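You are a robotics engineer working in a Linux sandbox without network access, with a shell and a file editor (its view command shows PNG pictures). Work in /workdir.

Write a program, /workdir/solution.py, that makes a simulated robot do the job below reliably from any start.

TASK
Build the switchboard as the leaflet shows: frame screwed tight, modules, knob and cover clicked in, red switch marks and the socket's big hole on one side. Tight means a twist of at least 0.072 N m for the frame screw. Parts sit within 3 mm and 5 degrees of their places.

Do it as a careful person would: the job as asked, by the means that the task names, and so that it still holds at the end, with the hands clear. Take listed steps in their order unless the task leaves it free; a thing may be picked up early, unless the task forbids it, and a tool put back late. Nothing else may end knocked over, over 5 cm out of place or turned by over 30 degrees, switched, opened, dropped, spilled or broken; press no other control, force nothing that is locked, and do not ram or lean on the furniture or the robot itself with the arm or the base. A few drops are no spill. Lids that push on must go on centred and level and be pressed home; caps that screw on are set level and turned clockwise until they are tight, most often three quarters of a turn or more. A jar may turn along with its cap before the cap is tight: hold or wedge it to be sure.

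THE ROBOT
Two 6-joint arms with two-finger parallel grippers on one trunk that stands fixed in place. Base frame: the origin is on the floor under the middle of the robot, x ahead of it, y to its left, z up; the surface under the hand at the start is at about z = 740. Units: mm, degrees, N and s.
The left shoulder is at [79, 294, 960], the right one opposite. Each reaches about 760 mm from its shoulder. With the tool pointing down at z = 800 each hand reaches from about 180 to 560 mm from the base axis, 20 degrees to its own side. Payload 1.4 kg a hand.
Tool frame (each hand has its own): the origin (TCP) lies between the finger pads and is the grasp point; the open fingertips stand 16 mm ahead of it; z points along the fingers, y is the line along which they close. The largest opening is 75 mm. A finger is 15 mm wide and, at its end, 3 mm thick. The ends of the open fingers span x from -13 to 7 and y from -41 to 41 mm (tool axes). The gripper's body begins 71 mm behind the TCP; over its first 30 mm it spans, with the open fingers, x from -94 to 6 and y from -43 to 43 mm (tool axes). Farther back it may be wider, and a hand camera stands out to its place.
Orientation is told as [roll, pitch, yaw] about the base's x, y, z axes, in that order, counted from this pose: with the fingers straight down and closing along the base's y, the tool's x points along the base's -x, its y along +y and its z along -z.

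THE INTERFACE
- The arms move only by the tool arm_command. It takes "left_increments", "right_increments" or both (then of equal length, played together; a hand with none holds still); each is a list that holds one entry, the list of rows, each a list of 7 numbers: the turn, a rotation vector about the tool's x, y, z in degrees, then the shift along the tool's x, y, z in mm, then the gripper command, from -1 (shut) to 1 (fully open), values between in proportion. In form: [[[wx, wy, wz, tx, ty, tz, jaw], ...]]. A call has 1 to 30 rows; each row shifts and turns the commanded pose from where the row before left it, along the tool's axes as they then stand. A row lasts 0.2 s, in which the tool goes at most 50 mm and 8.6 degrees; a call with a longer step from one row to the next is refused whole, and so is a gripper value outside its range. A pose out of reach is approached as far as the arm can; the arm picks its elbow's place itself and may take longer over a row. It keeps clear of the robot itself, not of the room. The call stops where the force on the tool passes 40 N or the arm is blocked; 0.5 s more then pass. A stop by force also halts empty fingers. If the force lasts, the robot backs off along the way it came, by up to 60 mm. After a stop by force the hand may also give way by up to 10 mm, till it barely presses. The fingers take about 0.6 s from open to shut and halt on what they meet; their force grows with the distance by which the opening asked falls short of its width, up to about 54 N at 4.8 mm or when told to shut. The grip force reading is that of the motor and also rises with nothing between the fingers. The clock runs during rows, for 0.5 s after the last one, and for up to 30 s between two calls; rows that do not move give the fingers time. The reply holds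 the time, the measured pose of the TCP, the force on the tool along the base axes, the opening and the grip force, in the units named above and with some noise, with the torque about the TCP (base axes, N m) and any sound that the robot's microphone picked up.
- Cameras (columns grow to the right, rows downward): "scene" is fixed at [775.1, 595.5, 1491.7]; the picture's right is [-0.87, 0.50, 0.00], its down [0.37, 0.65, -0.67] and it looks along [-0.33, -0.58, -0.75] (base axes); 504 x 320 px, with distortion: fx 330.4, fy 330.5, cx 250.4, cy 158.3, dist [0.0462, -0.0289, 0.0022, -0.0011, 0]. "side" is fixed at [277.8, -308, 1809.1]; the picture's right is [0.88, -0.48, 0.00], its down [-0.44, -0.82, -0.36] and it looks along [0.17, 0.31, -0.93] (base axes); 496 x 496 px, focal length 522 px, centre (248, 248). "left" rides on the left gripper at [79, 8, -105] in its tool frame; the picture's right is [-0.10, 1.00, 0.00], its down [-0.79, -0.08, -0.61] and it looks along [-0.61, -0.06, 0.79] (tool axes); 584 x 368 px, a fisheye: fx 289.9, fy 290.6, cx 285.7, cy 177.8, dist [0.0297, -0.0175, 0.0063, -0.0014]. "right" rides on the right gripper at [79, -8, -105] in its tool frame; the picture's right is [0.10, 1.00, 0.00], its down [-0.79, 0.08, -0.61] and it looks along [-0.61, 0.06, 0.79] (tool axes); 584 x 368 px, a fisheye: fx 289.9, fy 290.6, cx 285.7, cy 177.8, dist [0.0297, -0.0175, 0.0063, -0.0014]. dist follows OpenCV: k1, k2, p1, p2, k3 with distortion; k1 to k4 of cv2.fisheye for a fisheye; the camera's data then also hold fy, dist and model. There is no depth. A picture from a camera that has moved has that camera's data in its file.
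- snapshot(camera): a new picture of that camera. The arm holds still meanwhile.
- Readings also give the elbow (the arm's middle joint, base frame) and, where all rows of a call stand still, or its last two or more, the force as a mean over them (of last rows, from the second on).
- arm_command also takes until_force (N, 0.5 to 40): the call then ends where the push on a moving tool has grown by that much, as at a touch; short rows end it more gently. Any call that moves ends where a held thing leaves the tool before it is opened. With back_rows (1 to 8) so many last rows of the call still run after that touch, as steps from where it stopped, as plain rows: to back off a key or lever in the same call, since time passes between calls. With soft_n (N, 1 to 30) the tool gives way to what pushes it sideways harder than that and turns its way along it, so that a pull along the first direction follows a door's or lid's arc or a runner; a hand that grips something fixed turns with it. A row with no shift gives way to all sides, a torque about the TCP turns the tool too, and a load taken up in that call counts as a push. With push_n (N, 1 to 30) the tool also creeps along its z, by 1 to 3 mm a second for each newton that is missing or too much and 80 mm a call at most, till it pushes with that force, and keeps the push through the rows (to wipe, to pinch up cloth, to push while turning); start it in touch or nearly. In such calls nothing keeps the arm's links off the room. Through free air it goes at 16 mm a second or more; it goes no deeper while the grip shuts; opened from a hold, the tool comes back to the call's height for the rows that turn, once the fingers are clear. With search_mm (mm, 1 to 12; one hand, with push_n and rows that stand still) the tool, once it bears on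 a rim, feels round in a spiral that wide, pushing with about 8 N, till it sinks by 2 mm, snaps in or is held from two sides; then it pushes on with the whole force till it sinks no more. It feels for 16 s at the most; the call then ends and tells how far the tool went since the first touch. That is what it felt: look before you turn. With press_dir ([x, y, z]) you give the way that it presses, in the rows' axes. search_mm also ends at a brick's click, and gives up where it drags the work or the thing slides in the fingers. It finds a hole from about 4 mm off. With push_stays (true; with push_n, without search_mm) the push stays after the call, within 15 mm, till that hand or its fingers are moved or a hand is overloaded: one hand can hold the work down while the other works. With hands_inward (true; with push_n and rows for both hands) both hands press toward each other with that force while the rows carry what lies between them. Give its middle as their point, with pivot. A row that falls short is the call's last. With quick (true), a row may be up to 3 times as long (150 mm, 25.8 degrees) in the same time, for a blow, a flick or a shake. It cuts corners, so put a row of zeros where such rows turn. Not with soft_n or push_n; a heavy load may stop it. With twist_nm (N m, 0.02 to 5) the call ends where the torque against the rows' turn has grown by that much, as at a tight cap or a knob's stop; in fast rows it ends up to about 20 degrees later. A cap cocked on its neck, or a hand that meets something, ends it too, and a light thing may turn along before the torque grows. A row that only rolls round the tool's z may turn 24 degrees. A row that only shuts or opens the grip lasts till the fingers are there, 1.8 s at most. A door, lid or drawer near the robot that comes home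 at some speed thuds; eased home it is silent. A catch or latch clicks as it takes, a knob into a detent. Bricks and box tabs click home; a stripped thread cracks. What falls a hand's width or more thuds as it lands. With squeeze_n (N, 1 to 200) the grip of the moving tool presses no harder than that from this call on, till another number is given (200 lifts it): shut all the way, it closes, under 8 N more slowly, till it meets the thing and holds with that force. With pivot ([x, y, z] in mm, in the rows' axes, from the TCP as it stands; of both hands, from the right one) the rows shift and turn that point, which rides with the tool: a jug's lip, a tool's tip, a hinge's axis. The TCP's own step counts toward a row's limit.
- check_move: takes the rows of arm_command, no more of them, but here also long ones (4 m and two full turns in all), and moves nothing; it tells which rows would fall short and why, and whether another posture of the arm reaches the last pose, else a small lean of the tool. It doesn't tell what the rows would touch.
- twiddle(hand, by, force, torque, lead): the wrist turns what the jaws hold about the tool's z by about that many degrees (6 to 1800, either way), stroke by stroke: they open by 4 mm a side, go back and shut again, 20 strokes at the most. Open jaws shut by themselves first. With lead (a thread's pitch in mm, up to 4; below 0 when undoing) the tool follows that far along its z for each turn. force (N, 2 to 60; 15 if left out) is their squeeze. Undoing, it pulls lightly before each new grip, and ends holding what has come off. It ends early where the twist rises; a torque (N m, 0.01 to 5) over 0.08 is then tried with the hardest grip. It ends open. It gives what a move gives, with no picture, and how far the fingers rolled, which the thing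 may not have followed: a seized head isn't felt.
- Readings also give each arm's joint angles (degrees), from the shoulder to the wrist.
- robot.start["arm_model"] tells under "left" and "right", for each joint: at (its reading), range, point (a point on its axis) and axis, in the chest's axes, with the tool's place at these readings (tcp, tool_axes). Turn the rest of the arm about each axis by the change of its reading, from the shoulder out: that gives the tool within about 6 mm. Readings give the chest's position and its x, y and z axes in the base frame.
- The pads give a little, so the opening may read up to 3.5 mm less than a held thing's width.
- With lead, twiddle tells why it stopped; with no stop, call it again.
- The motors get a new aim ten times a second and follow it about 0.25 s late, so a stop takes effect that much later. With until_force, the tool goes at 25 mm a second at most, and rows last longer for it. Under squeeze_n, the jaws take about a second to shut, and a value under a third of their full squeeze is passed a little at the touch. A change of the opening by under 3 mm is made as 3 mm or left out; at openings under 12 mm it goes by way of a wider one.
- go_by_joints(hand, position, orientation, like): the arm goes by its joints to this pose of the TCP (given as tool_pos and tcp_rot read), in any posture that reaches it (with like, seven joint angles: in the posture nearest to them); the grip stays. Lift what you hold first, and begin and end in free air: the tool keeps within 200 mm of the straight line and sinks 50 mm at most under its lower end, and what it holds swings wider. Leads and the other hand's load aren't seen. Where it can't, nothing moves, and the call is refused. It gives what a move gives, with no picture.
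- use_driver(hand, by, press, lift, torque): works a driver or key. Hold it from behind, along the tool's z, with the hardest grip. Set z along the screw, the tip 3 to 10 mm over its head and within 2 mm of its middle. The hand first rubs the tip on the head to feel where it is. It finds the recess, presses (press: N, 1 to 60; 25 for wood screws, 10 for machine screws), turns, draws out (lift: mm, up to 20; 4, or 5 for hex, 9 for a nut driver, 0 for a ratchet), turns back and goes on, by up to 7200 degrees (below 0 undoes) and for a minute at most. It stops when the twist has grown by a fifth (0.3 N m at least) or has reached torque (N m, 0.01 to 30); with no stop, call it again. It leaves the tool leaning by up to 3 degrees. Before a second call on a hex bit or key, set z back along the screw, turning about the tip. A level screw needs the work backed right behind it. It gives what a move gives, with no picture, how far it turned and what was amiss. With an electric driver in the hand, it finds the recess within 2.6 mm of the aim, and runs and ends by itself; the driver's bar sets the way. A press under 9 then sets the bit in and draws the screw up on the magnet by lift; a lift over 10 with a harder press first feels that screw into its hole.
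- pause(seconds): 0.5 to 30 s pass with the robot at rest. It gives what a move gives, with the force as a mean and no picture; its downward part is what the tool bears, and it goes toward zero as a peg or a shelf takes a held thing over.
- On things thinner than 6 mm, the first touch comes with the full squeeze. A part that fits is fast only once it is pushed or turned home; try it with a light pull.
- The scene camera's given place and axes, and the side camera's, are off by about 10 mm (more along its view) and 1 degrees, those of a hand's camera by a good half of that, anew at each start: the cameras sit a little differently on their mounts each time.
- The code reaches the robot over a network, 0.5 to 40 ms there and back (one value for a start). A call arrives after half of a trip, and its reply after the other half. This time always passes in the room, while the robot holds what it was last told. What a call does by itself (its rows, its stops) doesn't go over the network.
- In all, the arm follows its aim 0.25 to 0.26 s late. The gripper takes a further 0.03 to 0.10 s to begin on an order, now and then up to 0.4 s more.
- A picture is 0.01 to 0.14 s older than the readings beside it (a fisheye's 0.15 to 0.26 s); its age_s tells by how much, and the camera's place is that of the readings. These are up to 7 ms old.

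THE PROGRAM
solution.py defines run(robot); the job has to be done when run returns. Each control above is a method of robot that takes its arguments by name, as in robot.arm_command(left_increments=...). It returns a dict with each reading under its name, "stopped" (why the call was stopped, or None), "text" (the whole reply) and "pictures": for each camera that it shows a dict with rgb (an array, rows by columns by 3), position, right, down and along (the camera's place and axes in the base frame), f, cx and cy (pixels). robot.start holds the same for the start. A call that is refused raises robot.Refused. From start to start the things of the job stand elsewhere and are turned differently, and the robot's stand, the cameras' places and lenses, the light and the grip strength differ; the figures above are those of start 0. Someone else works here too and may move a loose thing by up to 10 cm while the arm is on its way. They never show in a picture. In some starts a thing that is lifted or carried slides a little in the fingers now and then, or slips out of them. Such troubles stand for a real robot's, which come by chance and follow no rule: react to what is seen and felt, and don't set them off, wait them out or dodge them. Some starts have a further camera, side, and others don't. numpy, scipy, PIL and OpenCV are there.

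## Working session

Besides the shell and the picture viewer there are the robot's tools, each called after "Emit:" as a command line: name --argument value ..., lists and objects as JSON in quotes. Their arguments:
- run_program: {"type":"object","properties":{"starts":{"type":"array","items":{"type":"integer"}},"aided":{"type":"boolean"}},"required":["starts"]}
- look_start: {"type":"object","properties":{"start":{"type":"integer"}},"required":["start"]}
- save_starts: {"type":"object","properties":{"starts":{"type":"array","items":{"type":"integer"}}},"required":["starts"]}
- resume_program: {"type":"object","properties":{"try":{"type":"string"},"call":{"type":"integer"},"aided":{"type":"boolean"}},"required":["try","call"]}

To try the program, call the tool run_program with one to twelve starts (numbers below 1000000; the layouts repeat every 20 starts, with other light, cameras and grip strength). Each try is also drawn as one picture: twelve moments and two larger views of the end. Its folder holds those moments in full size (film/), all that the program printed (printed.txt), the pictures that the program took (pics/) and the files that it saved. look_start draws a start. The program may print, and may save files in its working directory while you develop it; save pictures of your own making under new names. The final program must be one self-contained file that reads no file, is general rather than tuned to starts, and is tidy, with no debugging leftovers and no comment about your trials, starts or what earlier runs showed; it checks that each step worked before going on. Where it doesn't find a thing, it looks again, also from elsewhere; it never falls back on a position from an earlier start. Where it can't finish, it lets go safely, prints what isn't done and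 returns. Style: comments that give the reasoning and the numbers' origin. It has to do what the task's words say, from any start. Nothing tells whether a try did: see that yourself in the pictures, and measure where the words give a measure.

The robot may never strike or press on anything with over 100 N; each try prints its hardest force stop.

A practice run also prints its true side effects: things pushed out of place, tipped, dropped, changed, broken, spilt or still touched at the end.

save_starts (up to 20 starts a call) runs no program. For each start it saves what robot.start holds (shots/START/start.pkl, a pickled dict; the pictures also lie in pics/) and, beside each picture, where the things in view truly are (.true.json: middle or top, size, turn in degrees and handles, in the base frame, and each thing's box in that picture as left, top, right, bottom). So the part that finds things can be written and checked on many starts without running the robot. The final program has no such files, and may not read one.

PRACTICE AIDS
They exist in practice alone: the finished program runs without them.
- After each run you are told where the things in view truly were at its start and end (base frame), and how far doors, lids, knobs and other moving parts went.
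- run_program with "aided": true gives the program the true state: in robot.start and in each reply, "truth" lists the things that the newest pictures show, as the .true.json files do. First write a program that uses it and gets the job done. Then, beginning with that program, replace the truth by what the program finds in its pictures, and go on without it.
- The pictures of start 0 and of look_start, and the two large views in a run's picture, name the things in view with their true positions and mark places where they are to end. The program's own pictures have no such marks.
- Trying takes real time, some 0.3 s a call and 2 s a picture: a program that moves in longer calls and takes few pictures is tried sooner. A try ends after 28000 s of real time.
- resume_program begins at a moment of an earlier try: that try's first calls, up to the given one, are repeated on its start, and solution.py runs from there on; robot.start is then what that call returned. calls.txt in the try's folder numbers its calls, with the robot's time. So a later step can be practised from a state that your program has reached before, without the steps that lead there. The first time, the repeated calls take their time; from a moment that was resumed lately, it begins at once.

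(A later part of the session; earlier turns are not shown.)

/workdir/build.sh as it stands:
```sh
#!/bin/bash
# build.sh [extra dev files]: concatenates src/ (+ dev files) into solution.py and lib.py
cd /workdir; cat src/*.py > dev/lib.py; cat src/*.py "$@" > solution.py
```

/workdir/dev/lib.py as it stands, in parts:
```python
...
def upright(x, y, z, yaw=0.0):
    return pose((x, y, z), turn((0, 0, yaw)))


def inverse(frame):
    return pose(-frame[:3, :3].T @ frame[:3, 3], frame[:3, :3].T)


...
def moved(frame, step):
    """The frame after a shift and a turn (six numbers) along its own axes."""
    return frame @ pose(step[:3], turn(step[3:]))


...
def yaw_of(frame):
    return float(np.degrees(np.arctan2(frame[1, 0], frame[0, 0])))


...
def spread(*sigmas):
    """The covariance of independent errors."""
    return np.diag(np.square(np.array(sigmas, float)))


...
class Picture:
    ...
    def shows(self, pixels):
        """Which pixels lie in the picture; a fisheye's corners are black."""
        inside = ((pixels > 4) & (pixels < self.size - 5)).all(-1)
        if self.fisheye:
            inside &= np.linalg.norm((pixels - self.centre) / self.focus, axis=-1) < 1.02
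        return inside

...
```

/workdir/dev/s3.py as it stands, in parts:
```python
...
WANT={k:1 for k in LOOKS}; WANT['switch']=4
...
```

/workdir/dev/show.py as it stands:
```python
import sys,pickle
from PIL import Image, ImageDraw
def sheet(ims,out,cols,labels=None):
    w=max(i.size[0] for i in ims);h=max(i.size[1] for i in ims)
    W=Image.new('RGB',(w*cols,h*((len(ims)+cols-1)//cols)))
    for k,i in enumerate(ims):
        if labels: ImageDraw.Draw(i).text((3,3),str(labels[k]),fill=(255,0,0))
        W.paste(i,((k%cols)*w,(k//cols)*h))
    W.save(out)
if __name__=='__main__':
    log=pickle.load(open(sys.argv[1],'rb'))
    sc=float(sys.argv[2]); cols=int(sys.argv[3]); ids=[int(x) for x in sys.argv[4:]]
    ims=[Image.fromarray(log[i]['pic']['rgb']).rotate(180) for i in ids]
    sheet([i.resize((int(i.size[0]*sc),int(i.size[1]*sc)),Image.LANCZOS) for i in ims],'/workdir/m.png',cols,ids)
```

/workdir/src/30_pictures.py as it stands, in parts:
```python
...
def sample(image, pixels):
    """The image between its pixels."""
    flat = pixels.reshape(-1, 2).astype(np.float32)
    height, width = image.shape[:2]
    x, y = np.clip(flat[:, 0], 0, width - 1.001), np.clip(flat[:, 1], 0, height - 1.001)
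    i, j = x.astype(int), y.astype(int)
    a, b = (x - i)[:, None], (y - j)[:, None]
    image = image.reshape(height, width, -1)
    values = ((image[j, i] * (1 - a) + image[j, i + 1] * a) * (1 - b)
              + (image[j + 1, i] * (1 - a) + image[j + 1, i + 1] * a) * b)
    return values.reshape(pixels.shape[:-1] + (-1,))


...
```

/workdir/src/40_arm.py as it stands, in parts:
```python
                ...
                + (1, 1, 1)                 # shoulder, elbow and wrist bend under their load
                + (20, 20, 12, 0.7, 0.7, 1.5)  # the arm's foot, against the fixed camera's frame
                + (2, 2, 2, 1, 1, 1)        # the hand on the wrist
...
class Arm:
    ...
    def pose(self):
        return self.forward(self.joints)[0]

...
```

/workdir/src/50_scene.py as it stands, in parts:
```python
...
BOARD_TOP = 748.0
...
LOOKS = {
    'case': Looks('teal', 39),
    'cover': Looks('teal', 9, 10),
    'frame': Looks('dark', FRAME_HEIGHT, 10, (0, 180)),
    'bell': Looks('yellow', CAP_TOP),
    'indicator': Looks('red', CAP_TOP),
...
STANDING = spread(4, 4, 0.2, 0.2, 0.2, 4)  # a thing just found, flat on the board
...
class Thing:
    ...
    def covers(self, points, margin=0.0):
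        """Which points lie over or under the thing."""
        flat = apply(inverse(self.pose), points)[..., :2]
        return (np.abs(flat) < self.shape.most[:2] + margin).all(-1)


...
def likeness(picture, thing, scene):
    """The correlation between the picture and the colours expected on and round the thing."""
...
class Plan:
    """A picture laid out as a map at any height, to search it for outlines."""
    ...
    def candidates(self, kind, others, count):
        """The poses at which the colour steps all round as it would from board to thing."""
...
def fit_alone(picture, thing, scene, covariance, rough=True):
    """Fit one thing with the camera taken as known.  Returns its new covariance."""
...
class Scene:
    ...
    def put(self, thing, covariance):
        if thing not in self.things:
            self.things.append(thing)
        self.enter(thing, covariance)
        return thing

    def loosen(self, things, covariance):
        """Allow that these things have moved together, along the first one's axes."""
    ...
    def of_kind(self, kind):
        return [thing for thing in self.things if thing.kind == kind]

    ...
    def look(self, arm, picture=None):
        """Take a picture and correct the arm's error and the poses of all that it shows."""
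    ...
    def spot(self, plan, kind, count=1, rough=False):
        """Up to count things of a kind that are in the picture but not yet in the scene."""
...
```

```bash
cd /workdir; cat src/50_scene.py; cat dev/s3.py dev/t6.py dev/fake.py dev/viz.py
```

```text
# ----------------------------------------------------------------------------
# What is known of the scene
# ----------------------------------------------------------------------------

# The table is at about 740 and the board is 8 mm thick.  An error here is harmless: it is
# taken up by the arms' feet, as all poses are measured against the things on the board.
BOARD_TOP = 748.0
AREA = (250, 800, -600, 600)  # x and y range in which the arms could get at anything
# For each kind: its material, the height of its broad top face, the height of the foot over
# the board, and the turns that keep its outline but not its looks.
Looks = namedtuple('Looks', 'material top foot turns', defaults=(0, (0,)))
LOOKS = {
    'case': Looks('teal', 39),
    'cover': Looks('teal', 9, 10),
    'frame': Looks('dark', FRAME_HEIGHT, 10, (0, 180)),
    'bell': Looks('yellow', CAP_TOP),
    'indicator': Looks('red', CAP_TOP),
    'socket': Looks('white', CAP_TOP, 0, (0, 90, 180, 270)),
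    'switch': Looks('white', CAP_TOP, 0, (0, 180)),
    'dimmer': Looks('grey', CAP_TOP, 0, (0, 90)),
    'knob': Looks('white', 14.3),
    'block': Looks('wood', 7.4),
    'fuse': Looks('dark', CAP_TOP),
}
STANDING = spread(4, 4, 0.2, 0.2, 0.2, 4)  # a thing just found, flat on the board
LIKE = 0.35
SEEN = 0.45  # a thing that is there has over this share of its edges; chance gives about 0.2


class Thing:
    def __init__(self, kind, where):
        self.kind, self.shape, self.pose = kind, SHAPES[kind], where
        self.quality = 0.0  # of its fit in the last picture
        self.grip = self.grip_covariance = None  # while held: its pose in the tool frame

    def covers(self, points, margin=0.0):
        """Which points lie over or under the thing."""
        flat = apply(inverse(self.pose), points)[..., :2]
        return (np.abs(flat) < self.shape.most[:2] + margin).all(-1)


def log_colour(rgb):
    """Opponent colours of the logarithm: their differences stay the same in a shadow."""
    return np.log(np.asarray(rgb, np.float32) + 12) @ OPPONENTS.T


def likeness(picture, thing, scene):
    """The correlation between the picture and the colours expected on and round the thing."""
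    corners = np.stack(np.meshgrid(*zip(thing.shape.least - 3, thing.shape.most + 3)), -1)
    box = picture.project(apply(thing.pose, corners.reshape(-1, 3)))
    low, high = box.min(0), box.max(0)
    gap = max(1.0, np.sqrt(np.prod(high - low) / 5000))
    pixels = np.stack(np.meshgrid(*map(np.arange, low, high, (gap, gap))), -1).reshape(-1, 2)
    pixels = pixels[picture.shows(pixels)]
    rays = picture.rays(pixels)
    distance, material, face = picture.cast(rays, scene)
    own = thing.shape.hit(apply(inverse(thing.pose), picture.pose[:3, 3]), rays @ thing.pose[:3, :3])[0]
    use = np.isinf(distance) | (own <= distance)
    if (use & np.isfinite(own)).sum() < 20:
        return 0.0
    expected = log_colour(PALETTE[material[use]] * np.where(face[use] == TOP, 1, 0.72)[:, None])
    seen = log_colour(sample(picture.rgb, pixels[use]))
    expected, seen = expected - expected.mean(0), seen - seen.mean(0)
    return float((expected * seen).sum() / (norm(expected) * norm(seen) + 1e-9))


class Plan:
    """A picture laid out as a map at any height, to search it for outlines."""

    CELL = 2.0

    def __init__(self, picture):
        self.picture, self.maps = picture, {}
        x, y = np.meshgrid(np.arange(*AREA[:2], self.CELL), np.arange(*AREA[2:], self.CELL),
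                           indexing='ij')
        self.grid = np.stack([x, y, 0 * x], -1)
        width, height = picture.size
        coarse = np.stack(np.meshgrid(np.arange(0, width, 4.0), np.arange(0, height, 4.0)), -1)
        hand = np.isfinite(picture.hand_distance(picture.rays(coarse.reshape(-1, 2))))
        self.hand = hand.reshape(coarse.shape[:2]).astype(np.float32)
        self.colour = log_colour(cv2.GaussianBlur(picture.rgb, (0, 0), 0.7))

    def at(self, z):
        """The map at that height; what the picture does not show is NaN."""
        if z not in self.maps:
            pixels = self.picture.project(self.grid + [0, 0, z])
            colour = sample(self.colour, pixels).astype(np.float32)
            colour[~self.picture.shows(pixels) | (sample(self.hand, pixels / 4)[..., 0] > 0.2)] = np.nan
            self.maps[z] = colour
        return self.maps[z]

    def candidates(self, kind, others, count):
        """The poses at which the colour steps all round as it would from board to thing."""
        looks, half = LOOKS[kind], SHAPES[kind].most[:2]
        foot = BOARD_TOP + looks.foot
        top, ground = self.at(foot + looks.top), self.at(foot)
        step = log_colour(COLOURS[looks.material]) - log_colour(COLOURS['board'])
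        if len(SHAPES[kind].low):
            t = np.linspace(-0.8, 0.8, 5)[:, None]
            normals = np.repeat([(1, 0), (-1, 0), (0, 1), (0, -1)], len(t), 0)
            rim = (normals + np.tile(t, (4, 1)) * np.abs(normals[:, ::-1])) * half
            yaws = np.arange(-90, 90, min(10, np.degrees(4 / half.max())))
        else:
            t = np.linspace(0, 2 * np.pi, 20, endpoint=False)
            normals = np.c_[np.cos(t), np.sin(t)]
            rim, yaws = normals * half, [0]

        # Until the camera is known, the map's scale may be off by some percent.
        depth = np.maximum(4, 0.07 * np.abs((rim * normals).sum(1)))[:, None]

        def agreement(seen):
            along = seen @ step / norm(step) ** 2
            across = np.linalg.norm(seen - along[..., None] * step, axis=-1) / norm(step)
            return np.clip(2 * along, -0.5, 1) * np.exp(-(across / (0.35 + 0.5 * np.abs(along))) ** 2)

        def merit(cells, yaw):
            rotation = turn((0, 0, yaw))[:2, :2]
            inner, outer = (
                np.rint((rim + side * depth * normals) @ rotation.T / self.CELL).astype(int)
                for side in SIDES)
            inner, outer = (tuple(np.clip(cells[:, None] + offsets, 0, np.array(top.shape[:2]) - 1).T)
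                            for offsets in (inner, outer))
            # Toward the camera the thing's side shows, and the board begins at its foot.
            toward = self.picture.pose[:2, 3] - self.grid[inner][..., :2]
            facing = (toward * (normals @ rotation.T)[:, None]).sum(-1) > 0
            good = agreement(top[inner] - np.where(facing[..., None], ground[outer], top[outer]))
            return np.where(np.isnan(good), 0.3, good).mean(0)

        # Only places that have more of the thing's colour than their surroundings are tried.
        size = half.min() / self.CELL
        shown = np.isfinite(top[..., :1]).astype(np.float32)
        around = cv2.blur(np.nan_to_num(top), (61, 61)) / (cv2.blur(shown, (61, 61))[..., None] + 1e-6)
        tint = np.nan_to_num(np.maximum(agreement(top - around), 0))
        tint = cv2.GaussianBlur(tint, (0, 0), size if half.max() > 100 else size / 2)
        for other in others:
            tint[other.covers(self.grid + [0, 0, foot], 4)] = 0
        stride = 2 if half.max() > 100 else 1
        tint = tint[::stride, ::stride]
        cells = stride * np.argwhere(tint > max(0.1, np.sort(tint, None)[-5000]))
        scores = np.array([merit(cells, yaw) for yaw in yaws]).reshape(len(yaws), -1)
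        best, found = scores.max(0), []
        while len(found) < count and len(best) and best.max() > 0.35:
            k = best.argmax()
            found.append(upright(*self.grid[tuple(cells[k])][:2], foot, yaws[scores[:, k].argmax()]))
            best[np.linalg.norm(cells - cells[k], axis=1) * self.CELL < 1.5 * half.min()] = 0
        return found


def fit_alone(picture, thing, scene, covariance, rough=True):
    """Fit one thing with the camera taken as known.  Returns its new covariance."""
    prior = thing.pose
    if rough:
        rough_fit([Outline(picture, thing, scene)], thing, covariance, 900)
    for reach, sigmas in ((5, (2.5, 1.8, 1.3)), (3, (1.0, 0.8, 0.7))):
        outline = Outline(picture, thing, scene).search(reach)
        posterior = fine_fit([outline], [thing], [prior], covariance, sigmas)
    thing.quality = outline.quality() if len(outline.points) >= 12 else 0.0
    return posterior


class Scene:
    """The things' poses and the arms' errors, as one Kalman filter fed by the hand cameras."""

    def __init__(self, arms):
        self.arms, self.things = arms, []
        self.slots, self.covariance = {}, np.zeros((0, 0))
        for arm in arms:
            self.enter(arm, spread(*ERROR_SIGMAS))

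    def enter(self, owner, covariance):
        """Start the bookkeeping on an arm or a thing, or start it afresh."""
        if owner not in self.slots:
            self.slots[owner] = len(self.covariance) + np.arange(len(covariance))
            self.covariance = np.pad(self.covariance, (0, len(covariance)))
        slot = self.slots[owner]
        self.covariance[slot] = self.covariance[:, slot] = 0
        self.covariance[np.ix_(slot, slot)] = covariance

    def put(self, thing, covariance):
        if thing not in self.things:
            self.things.append(thing)
        self.enter(thing, covariance)
        return thing

    def loosen(self, things, covariance):
        """Allow that these things have moved together, along the first one's axes."""
        gains = np.vstack([
            np.stack([between(t.pose, moved(things[0].pose, 0.01 * step)
                              @ inverse(things[0].pose) @ t.pose) for step in np.eye(6)], 1) / 0.01
            for t in things])
        slot = np.concatenate([self.slots[t] for t in things])
        self.covariance[np.ix_(slot, slot)] += gains @ covariance @ gains.T

    def of_kind(self, kind):
        return [thing for thing in self.things if thing.kind == kind]

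    def carry_along(self, arm, tool):
        if arm.held is not None:
            arm.held.pose = tool @ arm.held.grip

    def look(self, arm, picture=None):
        """Take a picture and correct the arm's error and the poses of all that it shows."""
        picture = picture or arm.picture()
        local, keep = self.slots[arm][LOCAL], arm.nearness(arm.reading)
        arm.error[LOCAL] *= keep
        arm.looked_at = arm.reading
        self.covariance[local] *= keep
        self.covariance[:, local] *= keep
        self.covariance[np.ix_(local, local)] += (1.05 - keep ** 2) * spread(*LOCAL_SIGMAS)
        for each in self.arms:
            self.carry_along(each, each.pose)
        camera_gains = arm.camera_gains()
        priors = {picture: arm.pose @ arm.mount, **{thing: thing.pose for thing in self.things}}
        picture.pose, picture.mount = priors[picture], arm.mount

        def link(things):
            """The matrix that takes the filter's state to the camera's and these things' steps."""
            matrix = np.zeros((6 + 6 * len(things), len(self.covariance)))
            matrix[:6, self.slots[arm]] = camera_gains
            for k, thing in enumerate(things, 1):
                matrix[6 * k:6 * k + 6, self.slots[thing]] = np.eye(6)
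            covariance = matrix @ self.covariance @ matrix.T
            covariance[:6, :6] += spread(0.4, 0.4, 0.4, 0.15, 0.15, 0.15)  # the arm trembles
            return matrix, covariance

        def outlines(things, gap=2.5):
            self.carry_along(arm, picture.pose @ inverse(arm.mount))
            found = [Outline(picture, thing, self.things, gap) for thing in things]
            return [outline for outline in found if len(outline.points) >= 30 / gap]

        def blur(found, mover, covariance):
            """By how many pixels the edges may be off."""
            gains = np.vstack([outline.gains_of(mover) for outline in found])
            return np.sqrt(np.mean((gains @ covariance * gains).sum(1)))

        for thing in self.things:
            thing.quality = 0.0
        found = outlines([thing for thing in self.things if thing.grip is None], 5)
        if found:
            covariance = link([])[1]
            for scale in (1.0, 0.4, 0.15):
                if blur(found, picture, covariance * scale) > 1.8:
                    rough_fit(found, picture, covariance * scale)
                    found = outlines([outline.thing for outline in found], 5)
        for outline in found:
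            covariance = link([outline.thing])[1][6:, 6:]
            if blur([outline], outline.thing, covariance) > 2.5:
                rough_fit([outline], outline.thing, covariance, 900)
        for reach, sigmas, least in ((6, (3, 2, 1.5, 1), 0.3), (3, (1, 0.8, 0.7), SEEN), (0, (0.7,), 0)):
            if reach:
                found = [outline.search(reach) for outline in outlines([o.thing for o in found])]
            movers = [picture] + [outline.thing for outline in found]
            matrix, prior = link(movers[1:])
            posterior = fine_fit(found, movers, [priors[m] for m in movers], prior, sigmas)
            for outline in found:
                outline.thing.quality = outline.quality()
            found = [outline for outline in found if outline.thing.quality >= least]

        # The fit stands for a measurement; pass it on to all that is correlated with it.
        gain = self.covariance @ matrix.T @ np.linalg.inv(prior)
        change = gain @ np.concatenate([between(priors[m], m.pose) for m in movers])
        self.covariance -= gain @ (prior - posterior) @ gain.T
        self.covariance = (self.covariance + self.covariance.T) / 2
        for each in self.arms:
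            each.error += change[self.slots[each]]
        for thing in self.things:
            thing.pose = moved(priors[thing], change[self.slots[thing]])

        tool = picture.pose @ inverse(arm.mount)
        self.carry_along(arm, tool)
        if arm.held is not None:
            held = arm.held
            covariance = fit_alone(picture, held, self.things, held.grip_covariance)
            if held.quality >= SEEN:
                held.grip, held.grip_covariance = inverse(tool) @ held.pose, covariance
            self.carry_along(arm, arm.pose)
        return picture

    def spot(self, plan, kind, count=1, rough=False):
        """Up to count things of a kind that are in the picture but not yet in the scene."""
        picture, found = plan.picture, []
        covariance = STANDING + spread(0, 0, 0.4 * LOOKS[kind].foot, 0, 0, 0)
        if rough:  # the camera's own error shows as a raised or tilted thing
            covariance = spread(10, 10, 15, 3, 3, 3)
        for guess in plan.candidates(kind, self.things, count + 2):
            versions = []
            for yaw in LOOKS[kind].turns:
                thing = Thing(kind, moved(guess, (0, 0, 0, 0, 0, yaw)))
                fit_alone(picture, thing, self.things + [thing], covariance)
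                like = likeness(picture, thing, self.things + [thing])
                versions.append((thing.quality + like, like, thing))
            score, like, thing = max(versions, key=lambda version: version[0])
            if thing.quality >= SEEN and like > LIKE:
                found.append((score, thing))
        spotted = []
        for _, thing in sorted(found, key=lambda entry: -entry[0]):
            if len(spotted) < count and not any(t.covers(thing.pose[:3, 3]) for t in spotted):
                spotted.append(thing)
        return spotted

    def search(self, arm, picture, wanted):
        """Add the wanted things, a count for each kind, that this picture shows."""
        def missing(kind):
            return wanted.get(kind, 0) - len(self.of_kind(kind))

        if missing('case'):
            # The case comes first: the camera is located by it.  It lies between rails.
            for case in self.spot(Plan(picture), 'case', rough=True):
                rails = Thing('rails', case.pose)
                self.put(case, spread(0.1, 0.1, 0.1, 0.02, 0.02, 0.02))
                self.put(rails, spread(1, 1, 0.1, 0.1, 0.1, 0.3))
                self.loosen([case, rails], spread(30, 30, 0, 0, 0, 4))
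                self.look(arm, picture)
            if missing('case'):
                return
        self.look(arm, picture)
        plan, known = Plan(picture), len(self.things)
        for kind, looks in LOOKS.items():
            for thing in self.spot(plan, kind, missing(kind)) if missing(kind) > 0 else ():
                self.put(thing, spread(5, 5, 0.2 + 0.3 * looks.foot, 0.2, 0.2, 3))
        if len(self.things) > known:
            self.look(arm, picture)


from fake import *
from lib import *
import time,glob
exec(open('/workdir/dev/viz.py').read())
from show import sheet
np.set_printoptions(precision=1,suppress=True,linewidth=200)
TRUE=[('case',470,-75,748),('rails',470,-75,748),('frame',575,-75,758),('cover',680,-75,758),('fuse',460,145,748),('bell',460,205,748),('indicator',460,265,748),
 ('switch',550,145,748),('switch',550,205,748),('switch',550,265,748),('switch',640,205,748),('dimmer',460,-310,748),('socket',460,-395,748),('knob',545,-310,748),('block',625,-325,748)]
WANT={k:1 for k in LOOKS}; WANT['switch']=4
verbose=len(sys.argv)==2
for s in map(int,sys.argv[1:]):
    F=Fake(s); arms=F.arms; log=pickle.load(open(f'/workdir/runs/010_start{s}/log.pkl','rb'))
    sc=Scene(list(arms.values())); ims=[]
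    for a,A in arms.items():
        ps=[]
        for n,r,d in [(a,F.start,F.start['pictures'][a])]+[l for l in log if l[0]==a][:2]:
            P=Picture(d); P.width=r[a+'_grip_width']; ps.append(P)
        A.mount=fit_mount(ps,A.mount)
    for n,r,d in log:
        A=arms[n]; A.take(r); F.snapshot=lambda camera: dict(pictures={camera:d})
        t0=time.time(); P=A.picture(); old=list(sc.things); before=A.pose
        sc.search(A,P,WANT)
        print(s,n,between(before,A.pose),'%.1fs'%(time.time()-t0),' '.join(f'{t.kind}:{t.quality:.2f}/{likeness(P,t,sc.things):.2f}' for t in sc.things if t not in old), '| q',' '.join(f'{t.quality:.1f}' for t in old) if verbose else '')
        ims.append(overlay(P,sc.things,1.1))
    if sc.things:
        W=upright(470,-75,748)@inverse(sc.things[0].pose); out=[]
        for t in sc.things:
            T=W@t.pose; e=min((T[:3,3]-p for k,*p in TRUE if k==t.kind),key=norm); out.append(f'{t.kind}{e}{yaw_of(T):.0f}')
        print('  ',sc.things[0].pose[:3,3],len(out),' '.join(out))
sheet(ims,'/workdir/m.png',3)
def run(robot):
    import pickle
    L, R = Arm(robot,'left'), Arm(robot,'right'); log=[]
    def view(a,x,y,z,w):
        a.jaw=w/37.5-1
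        lean=next(l for l in range(0,45,5) if a.joints_for(pose((x+15,y,z),hand_axes(l))) is not None)
        a.move(pose((x,y,z),hand_axes(lean))); a.send([a.aim])
        log.append((a.name,a.reply,robot.snapshot(camera=a.name)['pictures'][a.name]))
    L.move(pose((330,330,950),hand_axes(0)))
    view(R,440,-100,920,75); view(R,450,-200,910,40); view(R,460,-330,910,75); view(R,560,-330,850,10)
    R.move(pose((330,-330,950),hand_axes(0)))
    view(L,440,60,920,75); view(L,450,140,910,40); view(L,460,220,910,75); view(L,560,220,860,10)
    pickle.dump(log,open('log.pkl','wb'))
"offline kinematic stand-in: python3 dev/fake.py [start]"
import sys,pickle,runpy,os,numpy as np
sys.path.insert(0,'/workdir/dev')
import lib
from scipy.spatial.transform import Rotation
class Fake:
    class Refused(Exception): pass
    def __init__(s,n):
        s.start=pickle.load(open(f'/workdir/shots/{n}/start.pkl','rb')); s.r={k:v for k,v in s.start.items() if k!='pictures'}
        s.arms={a:lib.Arm(s,a) for a in ('left','right')}; s.t=0
    def arm_command(s,**kw):
        for a,A in s.arms.items():
            rows=kw.get(a+'_increments')
            if not rows: continue
            T=A.reading; q=A.joints; assert len(rows[0])<=30
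            for r in rows[0]:
                assert np.linalg.norm(r[:3])<=8.6 and np.linalg.norm(r[3:6])<=50,r
                T=lib.moved(T,np.r_[r[3:6],r[:3]]); q,e=A.chain.solve(T,q)
                if e>1: print('SHORT',a,T[:3,3],e)
            s.r=dict(s.r); s.r[a+'_tool_pos']=T[:3,3]; s.r[a+'_tcp_rot']=Rotation.from_matrix(T[:3,:3]@lib.FINGERS_DOWN).as_euler('xyz',degrees=True)
            s.r[a+'_joint angles']=np.insert(q,2,0); s.r[a+'_grip_width']=(r[6]+1)*37.5; A.take(s.r)
        return s.r
    def snapshot(s,camera): return dict(pictures=s.start['pictures'])
    def pause(s,seconds): return s.r
if __name__=='__main__':
    os.chdir('/tmp'); runpy.run_path('/workdir/solution.py')['run'](Fake(int(sys.argv[1]) if sys.argv[1:] else 0)); print('fake ok')
def overlay(picture, things, scale=1.6, box=None, gamma=0.8, only=None):
    from PIL import Image, ImageDraw
    x0,y0,x1,y1=box or (0,0,*picture.size)
    a=(255*(picture.rgb[y0:y1,x0:x1]/255.)**gamma).astype(np.uint8)
    im=Image.fromarray(cv2.resize(a,None,fx=scale,fy=scale,interpolation=cv2.INTER_CUBIC)); d=ImageDraw.Draw(im)
    for t in (only or things):
        o=Outline(picture,t,things).search(3)
        if not len(o.points): continue
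        for (x,y),w in zip((o.pixels-[x0,y0]+.5)*scale-.5,o.match(.7)[1]):
            d.rectangle((x-.5,y-.5,x+.5,y+.5),fill=(0,0,255) if w>0.2 else (255,0,0))
    return im.rotate(180) if picture.fisheye else im
```

```bash
cd /workdir; sed -i 's/return values.reshape(pixels.shape\[:-1\] + (-1,))/return values.reshape(pixels.shape[:-1] + image.shape[2:])/' src/30_pictures.py; ./build.sh dev/t6.py; cd dev; rm -f ../m.png; time python3 s3.py 0
```

```text
0 right [ 2.4 -9.   1.4 -1.6 -1.8 -0.5] 8.6s case:0.95/0.64 rails:0.96/0.33 cover:0.68/0.60 bell:0.98/0.90 indicator:0.98/0.83 socket:0.98/0.86 switch:0.97/0.88 switch:0.96/0.88 switch:0.92/0.77 switch:0.52/0.53 dimmer:0.94/0.82 knob:0.80/0.87 block:0.81/0.68 fuse:0.97/0.88 | q 
0 right [-5.3  1.6 -0.5  0.6 -0.6  0. ] 2.6s frame:0.85/0.63 | q 0.8 0.9 0.8 1.0 0.0 1.0 0.9 0.9 0.9 0.4 0.9 1.0 0.9 1.0
0 right [-3.6  0.2 -0.9  0.1 -0.1 -0. ] 0.3s  | q 0.9 1.0 0.7 0.0 0.0 0.9 0.9 0.9 0.0 0.3 0.9 0.9 0.8 0.0 0.8
0 right [ 2.7 -0.9  0.3  0.2  0.   0.1] 0.2s  | q 0.9 0.0 0.8 0.0 0.0 0.0 0.0 0.0 0.0 0.0 0.0 0.9 1.0 0.0 0.8
0 left [18.5 -5.7  1.6 -1.6  4.6 -4. ] 0.5s  | q 0.8 0.9 0.7 1.0 1.0 0.0 0.0 0.8 0.9 0.0 1.0 1.0 0.6 1.0 0.8
0 left [ 6.9 -1.5  0.9  0.4 -0.   0.2] 0.3s  | q 0.8 0.8 0.9 0.8 0.9 0.0 0.0 1.0 1.0 0.0 0.0 1.0 0.8 0.9 0.9
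0 left [ 3.7 -1.8  0.  -0.  -0.4 -0.2] 0.3s  | q 0.7 0.7 0.9 1.0 0.8 0.0 1.0 1.0 1.0 0.0 0.0 0.0 0.9 0.9 0.9
0 left [ 3.9 -0.   0.  -0.2  0.1  0.1] 0.3s  | q 0.6 0.3 0.8 0.0 0.0 0.0 1.0 1.0 1.0 0.0 0.0 0.0 0.0 0.0 0.9
   [459.  -92.7 745.9] 15 case[0. 0. 0.]-0 rails[ 0.7 -0.3 -0.3]0 cover[-0.2  1.3  6.5]0 bell[-1.9 -0.1  7.5]0 indicator[-2.2  0.2  8.6]0 socket[ 3.   0.4 -4.7]0 switch[-2.5  1.  12.3]0 switch[-1.6  0.6  8.5]0 switch[-2.1  0.4  9.8]0 switch[ -99.8 -463.3   -3.5]-87 dimmer[ 2.4  0.6 -2.8]-89 knob[ 1.6  1.3 -0.6]-4 block[1.  1.8 1.5]1 fuse[-1.4 -0.2  6.2]0 frame[0.3 0.9 3.7]0
real	0m16.014s
user	0m21.541s
sys	0m0.164s
```

View /workdir/m.png

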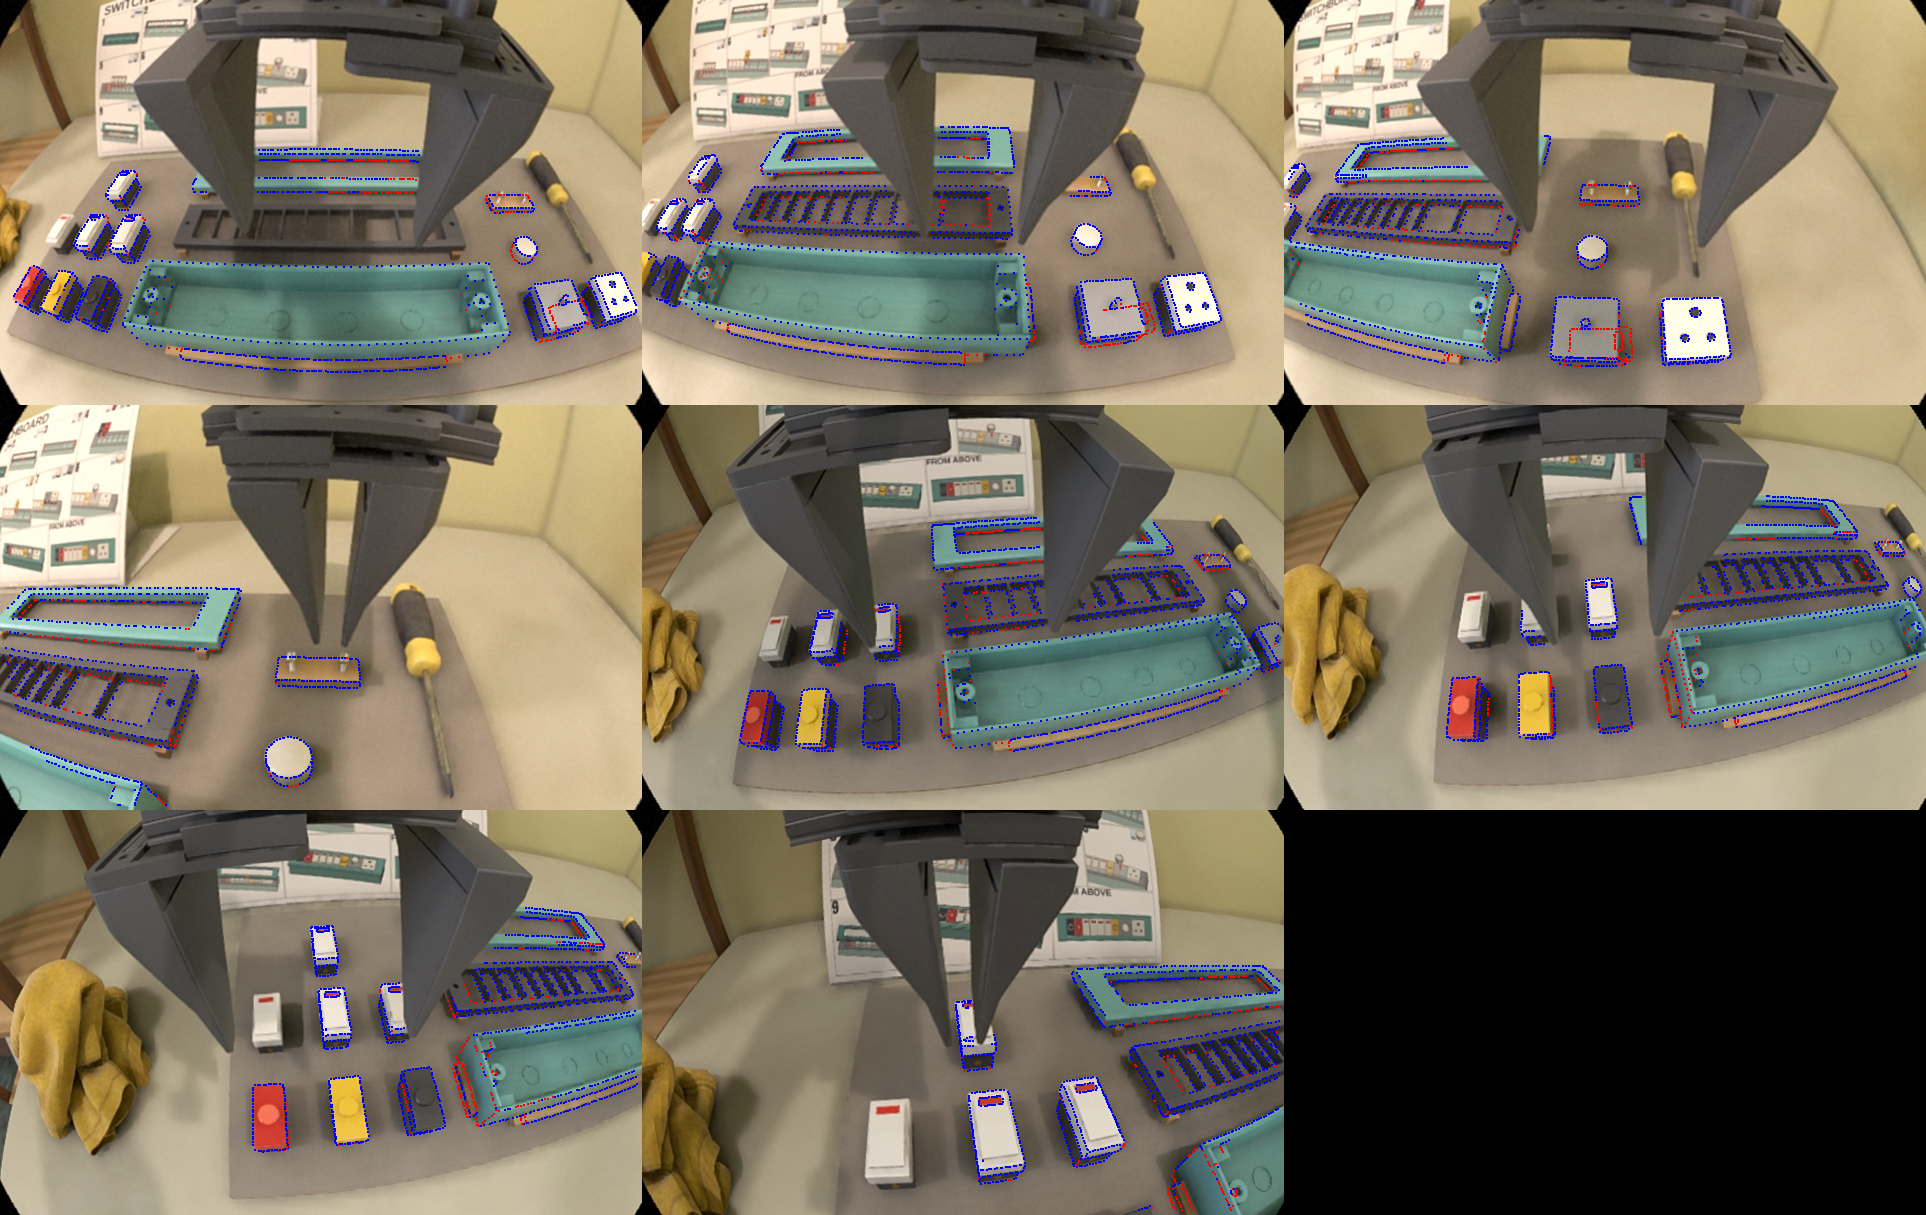

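```bash
cd /workdir; python3 - <<'E'
import re
p='src/50_scene.py'; s=open(p).read()
a=s.index("    def spot(self, plan")
s=s[:a]+'''    def spot(self, picture, wanted, rough=False):
        """Things in the picture that are not yet in the scene, up to a count for each kind."""
        plan, found = Plan(picture), []
        for kind, count in wanted.items():
            covariance = STANDING + spread(0, 0, 0.4 * LOOKS[kind].foot, 0, 0, 0)
            if rough:  # the camera's own error shows as a raised or tilted thing
                covariance = spread(10, 10, 15, 3, 3, 3)
            for guess in plan.candidates(kind, self.things, count + 2):
                versions = []
                for yaw in LOOKS[kind].turns:
                    thing = Thing(kind, moved(guess, (0, 0, 0, 0, 0, yaw)))
                    fit_alone(picture, thing, self.things + [thing], covariance)
                    like = likeness(picture, thing, self.things + [thing])
                    if thing.quality >= SURELY_SEEN and like >= LIKE:
                        versions.append((thing.quality + like, thing))
                found += sorted(versions, key=lambda version: -version[0])[:1]
        spotted = []
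        for _, thing in sorted(found, key=lambda version: -version[0]):
            if (sum(other.kind == thing.kind for other in spotted) < wanted[thing.kind]
                    and not any(other.covers(thing.pose[:3, 3]) or thing.covers(other.pose[:3, 3])
                                for other in spotted)):
                spotted.append(thing)
        return spotted

    def missing(self, wanted):
        counts = {kind: count - len(self.of_kind(kind)) for kind, count in wanted.items()}
        return {kind: count for kind, count in counts.items() if count > 0}

    def search(self, arm, wanted):
        """Take a picture and add the wanted things, a count for each kind, that it shows."""
        picture = arm.picture()
        if self.of_kind('case'):
            self.look(arm, picture)
        else:
            # The case comes first: the camera is located by it.  It lies between rails.
            for case in self.spot(picture, {'case': 1}, rough=True):
                flat = upright(*case.pose[:2, 3], BOARD_TOP, yaw_of(case.pose))
                picture.pose, case.pose = flat @ inverse(case.pose) @ picture.pose, flat
                self.put(case, spread(0.1, 0.1, 0.1, 0.02, 0.02, 0.02))
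                self.put(Thing('rails', flat), spread(1, 1, 0.1, 0.1, 0.1, 0.3))
                self.loosen(self.things, spread(20, 20, 0, 0, 0, 4))
                self.look(arm, picture)
        if self.things and self.missing(wanted):
            for thing in self.spot(picture, self.missing(wanted)):
                self.put(thing, spread(5, 5, 0.2 + 0.3 * LOOKS[thing.kind].foot, 0.2, 0.2, 3))
            self.look(arm, picture)
        return picture


'''
s=s.replace("""        picture.pose, picture.mount = priors[picture], arm.mount
""","")
s=s.replace("""LIKE = 0.35
SEEN = 0.45  # a thing that is there has over this share of its edges; chance gives about 0.2
""","""# The share of a thing's edges that a picture shows.  Chance gives about 0.2, a thing of a
# like shape up to 0.55.
SEEN, SURELY_SEEN = 0.45, 0.65
LIKE = 0.5  # the least correlation with its expected colours
""")
open(p,'w').write(s)
p='src/40_arm.py'; s=open(p).read()
s=s.replace("(20, 20, 12, 0.7, 0.7, 1.5)  # the arm's foot, against the fixed camera's frame","(8, 8, 8, 0.7, 0.7, 1.5)    # the arm's foot")
open(p,'w').write(s)
p='dev/s3.py'; s=open(p).read()
s=s.replace("t0=time.time(); P=A.picture(); old","t0=time.time(); old").replace("sc.search(A,P,WANT)","P=sc.search(A,WANT)")
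s=s.replace("""        print(s,n,between""","""        if verbose or len(old)<len(sc.things): print(s,n,between""")
open(p,'w').write(s)
E
./build.sh dev/t6.py; cd dev; export OMP_NUM_THREADS=1; time python3 s3.py 0 2 5 10 13 17
```

```text
0 right [-5.1 -0.1 -0.2 -1.9 -2.7  0. ] 7.9s case:0.93/0.65 rails:0.97/0.33 switch:0.97/0.88 socket:0.98/0.85 switch:0.99/0.88 knob:0.82/0.87 bell:0.99/0.90 fuse:0.95/0.88 switch:0.91/0.78 dimmer:0.98/0.83 indicator:0.97/0.83 block:0.77/0.69 cover:0.72/0.59 | q 
0 right [-5.7  2.4  0.   0.4 -0.3  0.2] 2.9s frame:0.79/0.58 | q 
0 left [ 6.7  7.3  0.3 -1.7  4.2 -3.2] 1.3s switch:0.92/0.73 | q 
   [472.1 -76.9 748. ] 15 case[0. 0. 0.]-0 rails[ 0.3 -0.1  0. ]-0 switch[ 0.6  0.5 -0.3]0 socket[ 0.1 -0.5 -0. ]-0 switch[0.3 0.1 0.1]0 knob[ 0.  -0.1 -0.1]-4 bell[0.2 0.6 0.1]-0 fuse[0.1 0.1 0.3]0 switch[0.4 0.5 0. ]-0 dimmer[ 0.  -0.   0.2]-0 indicator[ 0.3  1.1 -0.1]-0 block[-0.2 -0.3 -0. ]0 cover[ 0.3 -0.3 -0.7]-0 frame[ 0.4 -0.1 -0.5]180 switch[ 0.4  0.9 -0. ]-0
2 right [-3.2  0.4 -0.1 -0.3 -1.9 -0.2] 7.9s case:0.94/0.59 rails:0.97/0.17 socket:0.97/0.88 switch:0.93/0.89 switch:0.96/0.91 switch:0.94/0.78 dimmer:0.95/0.85 block:0.93/0.72 bell:0.96/0.91 knob:0.26/0.77 fuse:0.92/0.88 indicator:0.99/0.84 | q 
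2 right [ 2.4 -1.7  0.3  0.2 -0.2 -0.1] 3.8s frame:0.81/0.77 | q 
2 right [ 2.6 -2.3  0.1  0.1  0.1  0. ] 2.1s cover:0.74/0.55 | q 
2 left [-1.8 -1.8 -0.5 -0.1 -0.1 -0. ] 1.1s switch:0.88/0.73 | q 
   [472.5 -80.  748. ] 15 case[0. 0. 0.]-0 rails[ 0.2  0.1 -0. ]-0 socket[ 0.1 -0.4 -0.1]-0 switch[ 0.5  0.6 -0.2]0 switch[0.3 0.2 0.1]-0 switch[0.4 0.6 0.1]-0 dimmer[ 0.1 -0.2  0.1]0 block[-0.3 -0.4 -0.1]0 bell[0.2 0.8 0.1]-0 knob[ 0.1 -0.2 -0.3]2 fuse[0.1 0.2 0.1]0 indicator[ 0.2  1.2 -0.1]-0 frame[ 0.2 -0.  -0.7]-0 cover[ 0.5 -0.2 -1.4]-0 switch[0.4 0.9 0.1]-0
5 right [ 0.2 -1.7 -1.5 -2.2  0.6  0.4] 8.2s case:0.94/0.65 rails:0.96/0.28 socket:0.98/0.87 switch:0.88/0.90 switch:0.98/0.89 dimmer:0.98/0.84 knob:0.84/0.84 switch:0.92/0.77 indicator:0.98/0.85 bell:0.96/0.90 fuse:0.91/0.88 block:0.87/0.71 cover:0.77/0.55 | q 
5 right [ 0.3 -0.5  0.  -0.2 -0.2  0.1] 3.0s frame:0.81/0.75 | q 
5 left [ 1.7  0.7 -0.8  0.2 -0.2  0.1] 1.1s switch:0.90/0.77 | q 
   [469.8 -78.1 748. ] 15 case[0. 0. 0.]0 rails[ 0.2  0.  -0. ]0 socket[ 0.1 -0.5 -0.1]-0 switch[ 0.5  0.6 -0.2]-0 switch[0.2 0.3 0.1]0 dimmer[ 0.  -0.2  0.1]-0 knob[-0.  -0.2 -0.2]-0 switch[0.3 0.7 0. ]-0 indicator[ 0.   1.3 -0.1]-0 bell[0.  0.7 0.2]0 fuse[0.1 0.2 0.2]0 block[-0.1 -0.6 -0. ]0 cover[  1.9 -28.6  -1.7]-0 frame[ 0.4  0.  -0.6]-0 switch[0.3 1.1 0.1]0
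10 right [ 4.4 -3.4 -0.2  1.6  1.3 -0.3] 8.5s case:0.94/0.57 rails:0.97/0.14 switch:0.92/0.90 socket:0.95/0.85 switch:0.96/0.89 switch:0.95/0.78 block:0.85/0.75 dimmer:0.91/0.85 bell:0.96/0.90 fuse:0.91/0.87 knob:0.68/0.82 indicator:0.98/0.83 | q 
10 right [ 4.2 -1.3 -1.2  0.   0.  -0.1] 4.0s frame:0.88/0.77 | q 
10 left [-4.4 -3.1 -1.2 -0.3 -0.  -0.3] 2.8s switch:0.91/0.75 cover:0.69/0.60 | q 
   [466.1 -79.1 748. ] 15 case[0. 0. 0.]0 rails[ 0.1  0.1 -0. ]-0 switch[ 0.8  0.7 -0.3]1 socket[ 0.4 -0.6 -0.2]0 switch[0.2 0.3 0.1]-0 switch[0.3 0.7 0. ]-0 block[ 0.1 -0.5 -0.1]0 dimmer[ 0.1 -0.2  0.1]180 bell[0.3 0.9 0.1]-0 fuse[0.1 0.2 0.1]0 knob[-0.1 -0.2 -0.1]4 indicator[ 0.3  1.4 -0.2]-0 frame[ 0.4  0.  -0.7]-0 switch[0.4 1.1 0.1]-0 cover[-0.6 -0.1 -1.1]-0
13 right [ 2.7 -2.3  1.2  0.8  1.1 -0.2] 7.5s case:0.96/0.64 rails:0.94/0.27 socket:0.99/0.88 switch:0.98/0.91 knob:0.88/0.84 switch:0.98/0.78 dimmer:0.99/0.86 bell:1.00/0.90 block:0.85/0.75 fuse:0.96/0.88 indicator:1.00/0.87 | q 
13 right [-2.7  0.4 -0.9  0.  -0.1  0.4] 3.9s switch:0.96/0.89 | q 
13 right [-0.1  1.  -0.3 -0.3 -0.   0.1] 3.7s frame:0.87/0.77 | q 
13 right [ 0.3 -1.6 -0.7 -0.   0.   0.1] 2.1s cover:0.71/0.54 | q 
13 left [ 4.7  2.1  0.3 -0.7  1.4 -6.5] 1.3s switch:0.91/0.69 | q 
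   [465.4 -75.2 748. ] 15 case[0. 0. 0.]-0 rails[ 0.1  0.1 -0.1]-0 socket[ 0.3 -0.8 -0.1]0 switch[0.3 0.4 0. ]0 knob[ 0.2 -0.4 -0.1]-1 switch[ 0.4  0.8 -0.1]-0 dimmer[ 0.2 -0.3  0.1]0 bell[0.2 0.9 0. ]-0 block[ 0.5 -0.7 -0.1]0 fuse[0.1 0.3 0.1]0 indicator[ 0.2  1.5 -0.1]-0 switch[ 0.6  0.9 -0.1]-0 frame[ 0.4  0.  -0.4]-0 cover[ 1.  -0.1 -0.6]-0 switch[ 0.4  1.2 -0.1]-0
17 right [ 4.  -2.  -0.   0.2  1.8  0.2] 8.9s case:0.93/0.65 rails:0.97/0.29 socket:0.98/0.86 switch:0.95/0.91 switch:0.98/0.91 indicator:1.00/0.87 dimmer:0.98/0.85 bell:1.00/0.91 switch:0.97/0.78 block:0.95/0.72 fuse:0.96/0.89 knob:0.82/0.82 cover:0.72/0.50 | q 
17 right [-0.8  1.1 -0.3 -0.2 -0.   0.1] 3.2s frame:0.86/0.74 | q 
17 left [ 2.7  0.8 -0.5  0.2 -0.2  0.2] 1.2s switch:0.89/0.76 | q 
   [464.  -73.8 748. ] 15 case[0. 0. 0.]-0 rails[ 0.1 -0.  -0. ]-0 socket[ 0.1 -0.8 -0.2]-0 switch[ 0.5  0.5 -0.1]-0 switch[0.4 0.2 0.1]0 indicator[ 0.1  1.1 -0. ]-0 dimmer[ 0.  -0.2  0.2]0 bell[0.1 0.7 0.1]0 switch[ 0.5  0.6 -0. ]-0 block[-0.1 -0.6 -0.1]0 fuse[0.1 0.2 0.2]-0 knob[ 0.  -0.4 -0.1]-1 cover[ 0.5 -0.3 -0.7]-0 frame[ 0.4 -0.  -0.5]-0 switch[0.4 0.9 0.1]0
real	2m8.076s
user	2m7.562s
sys	0m0.496s
```

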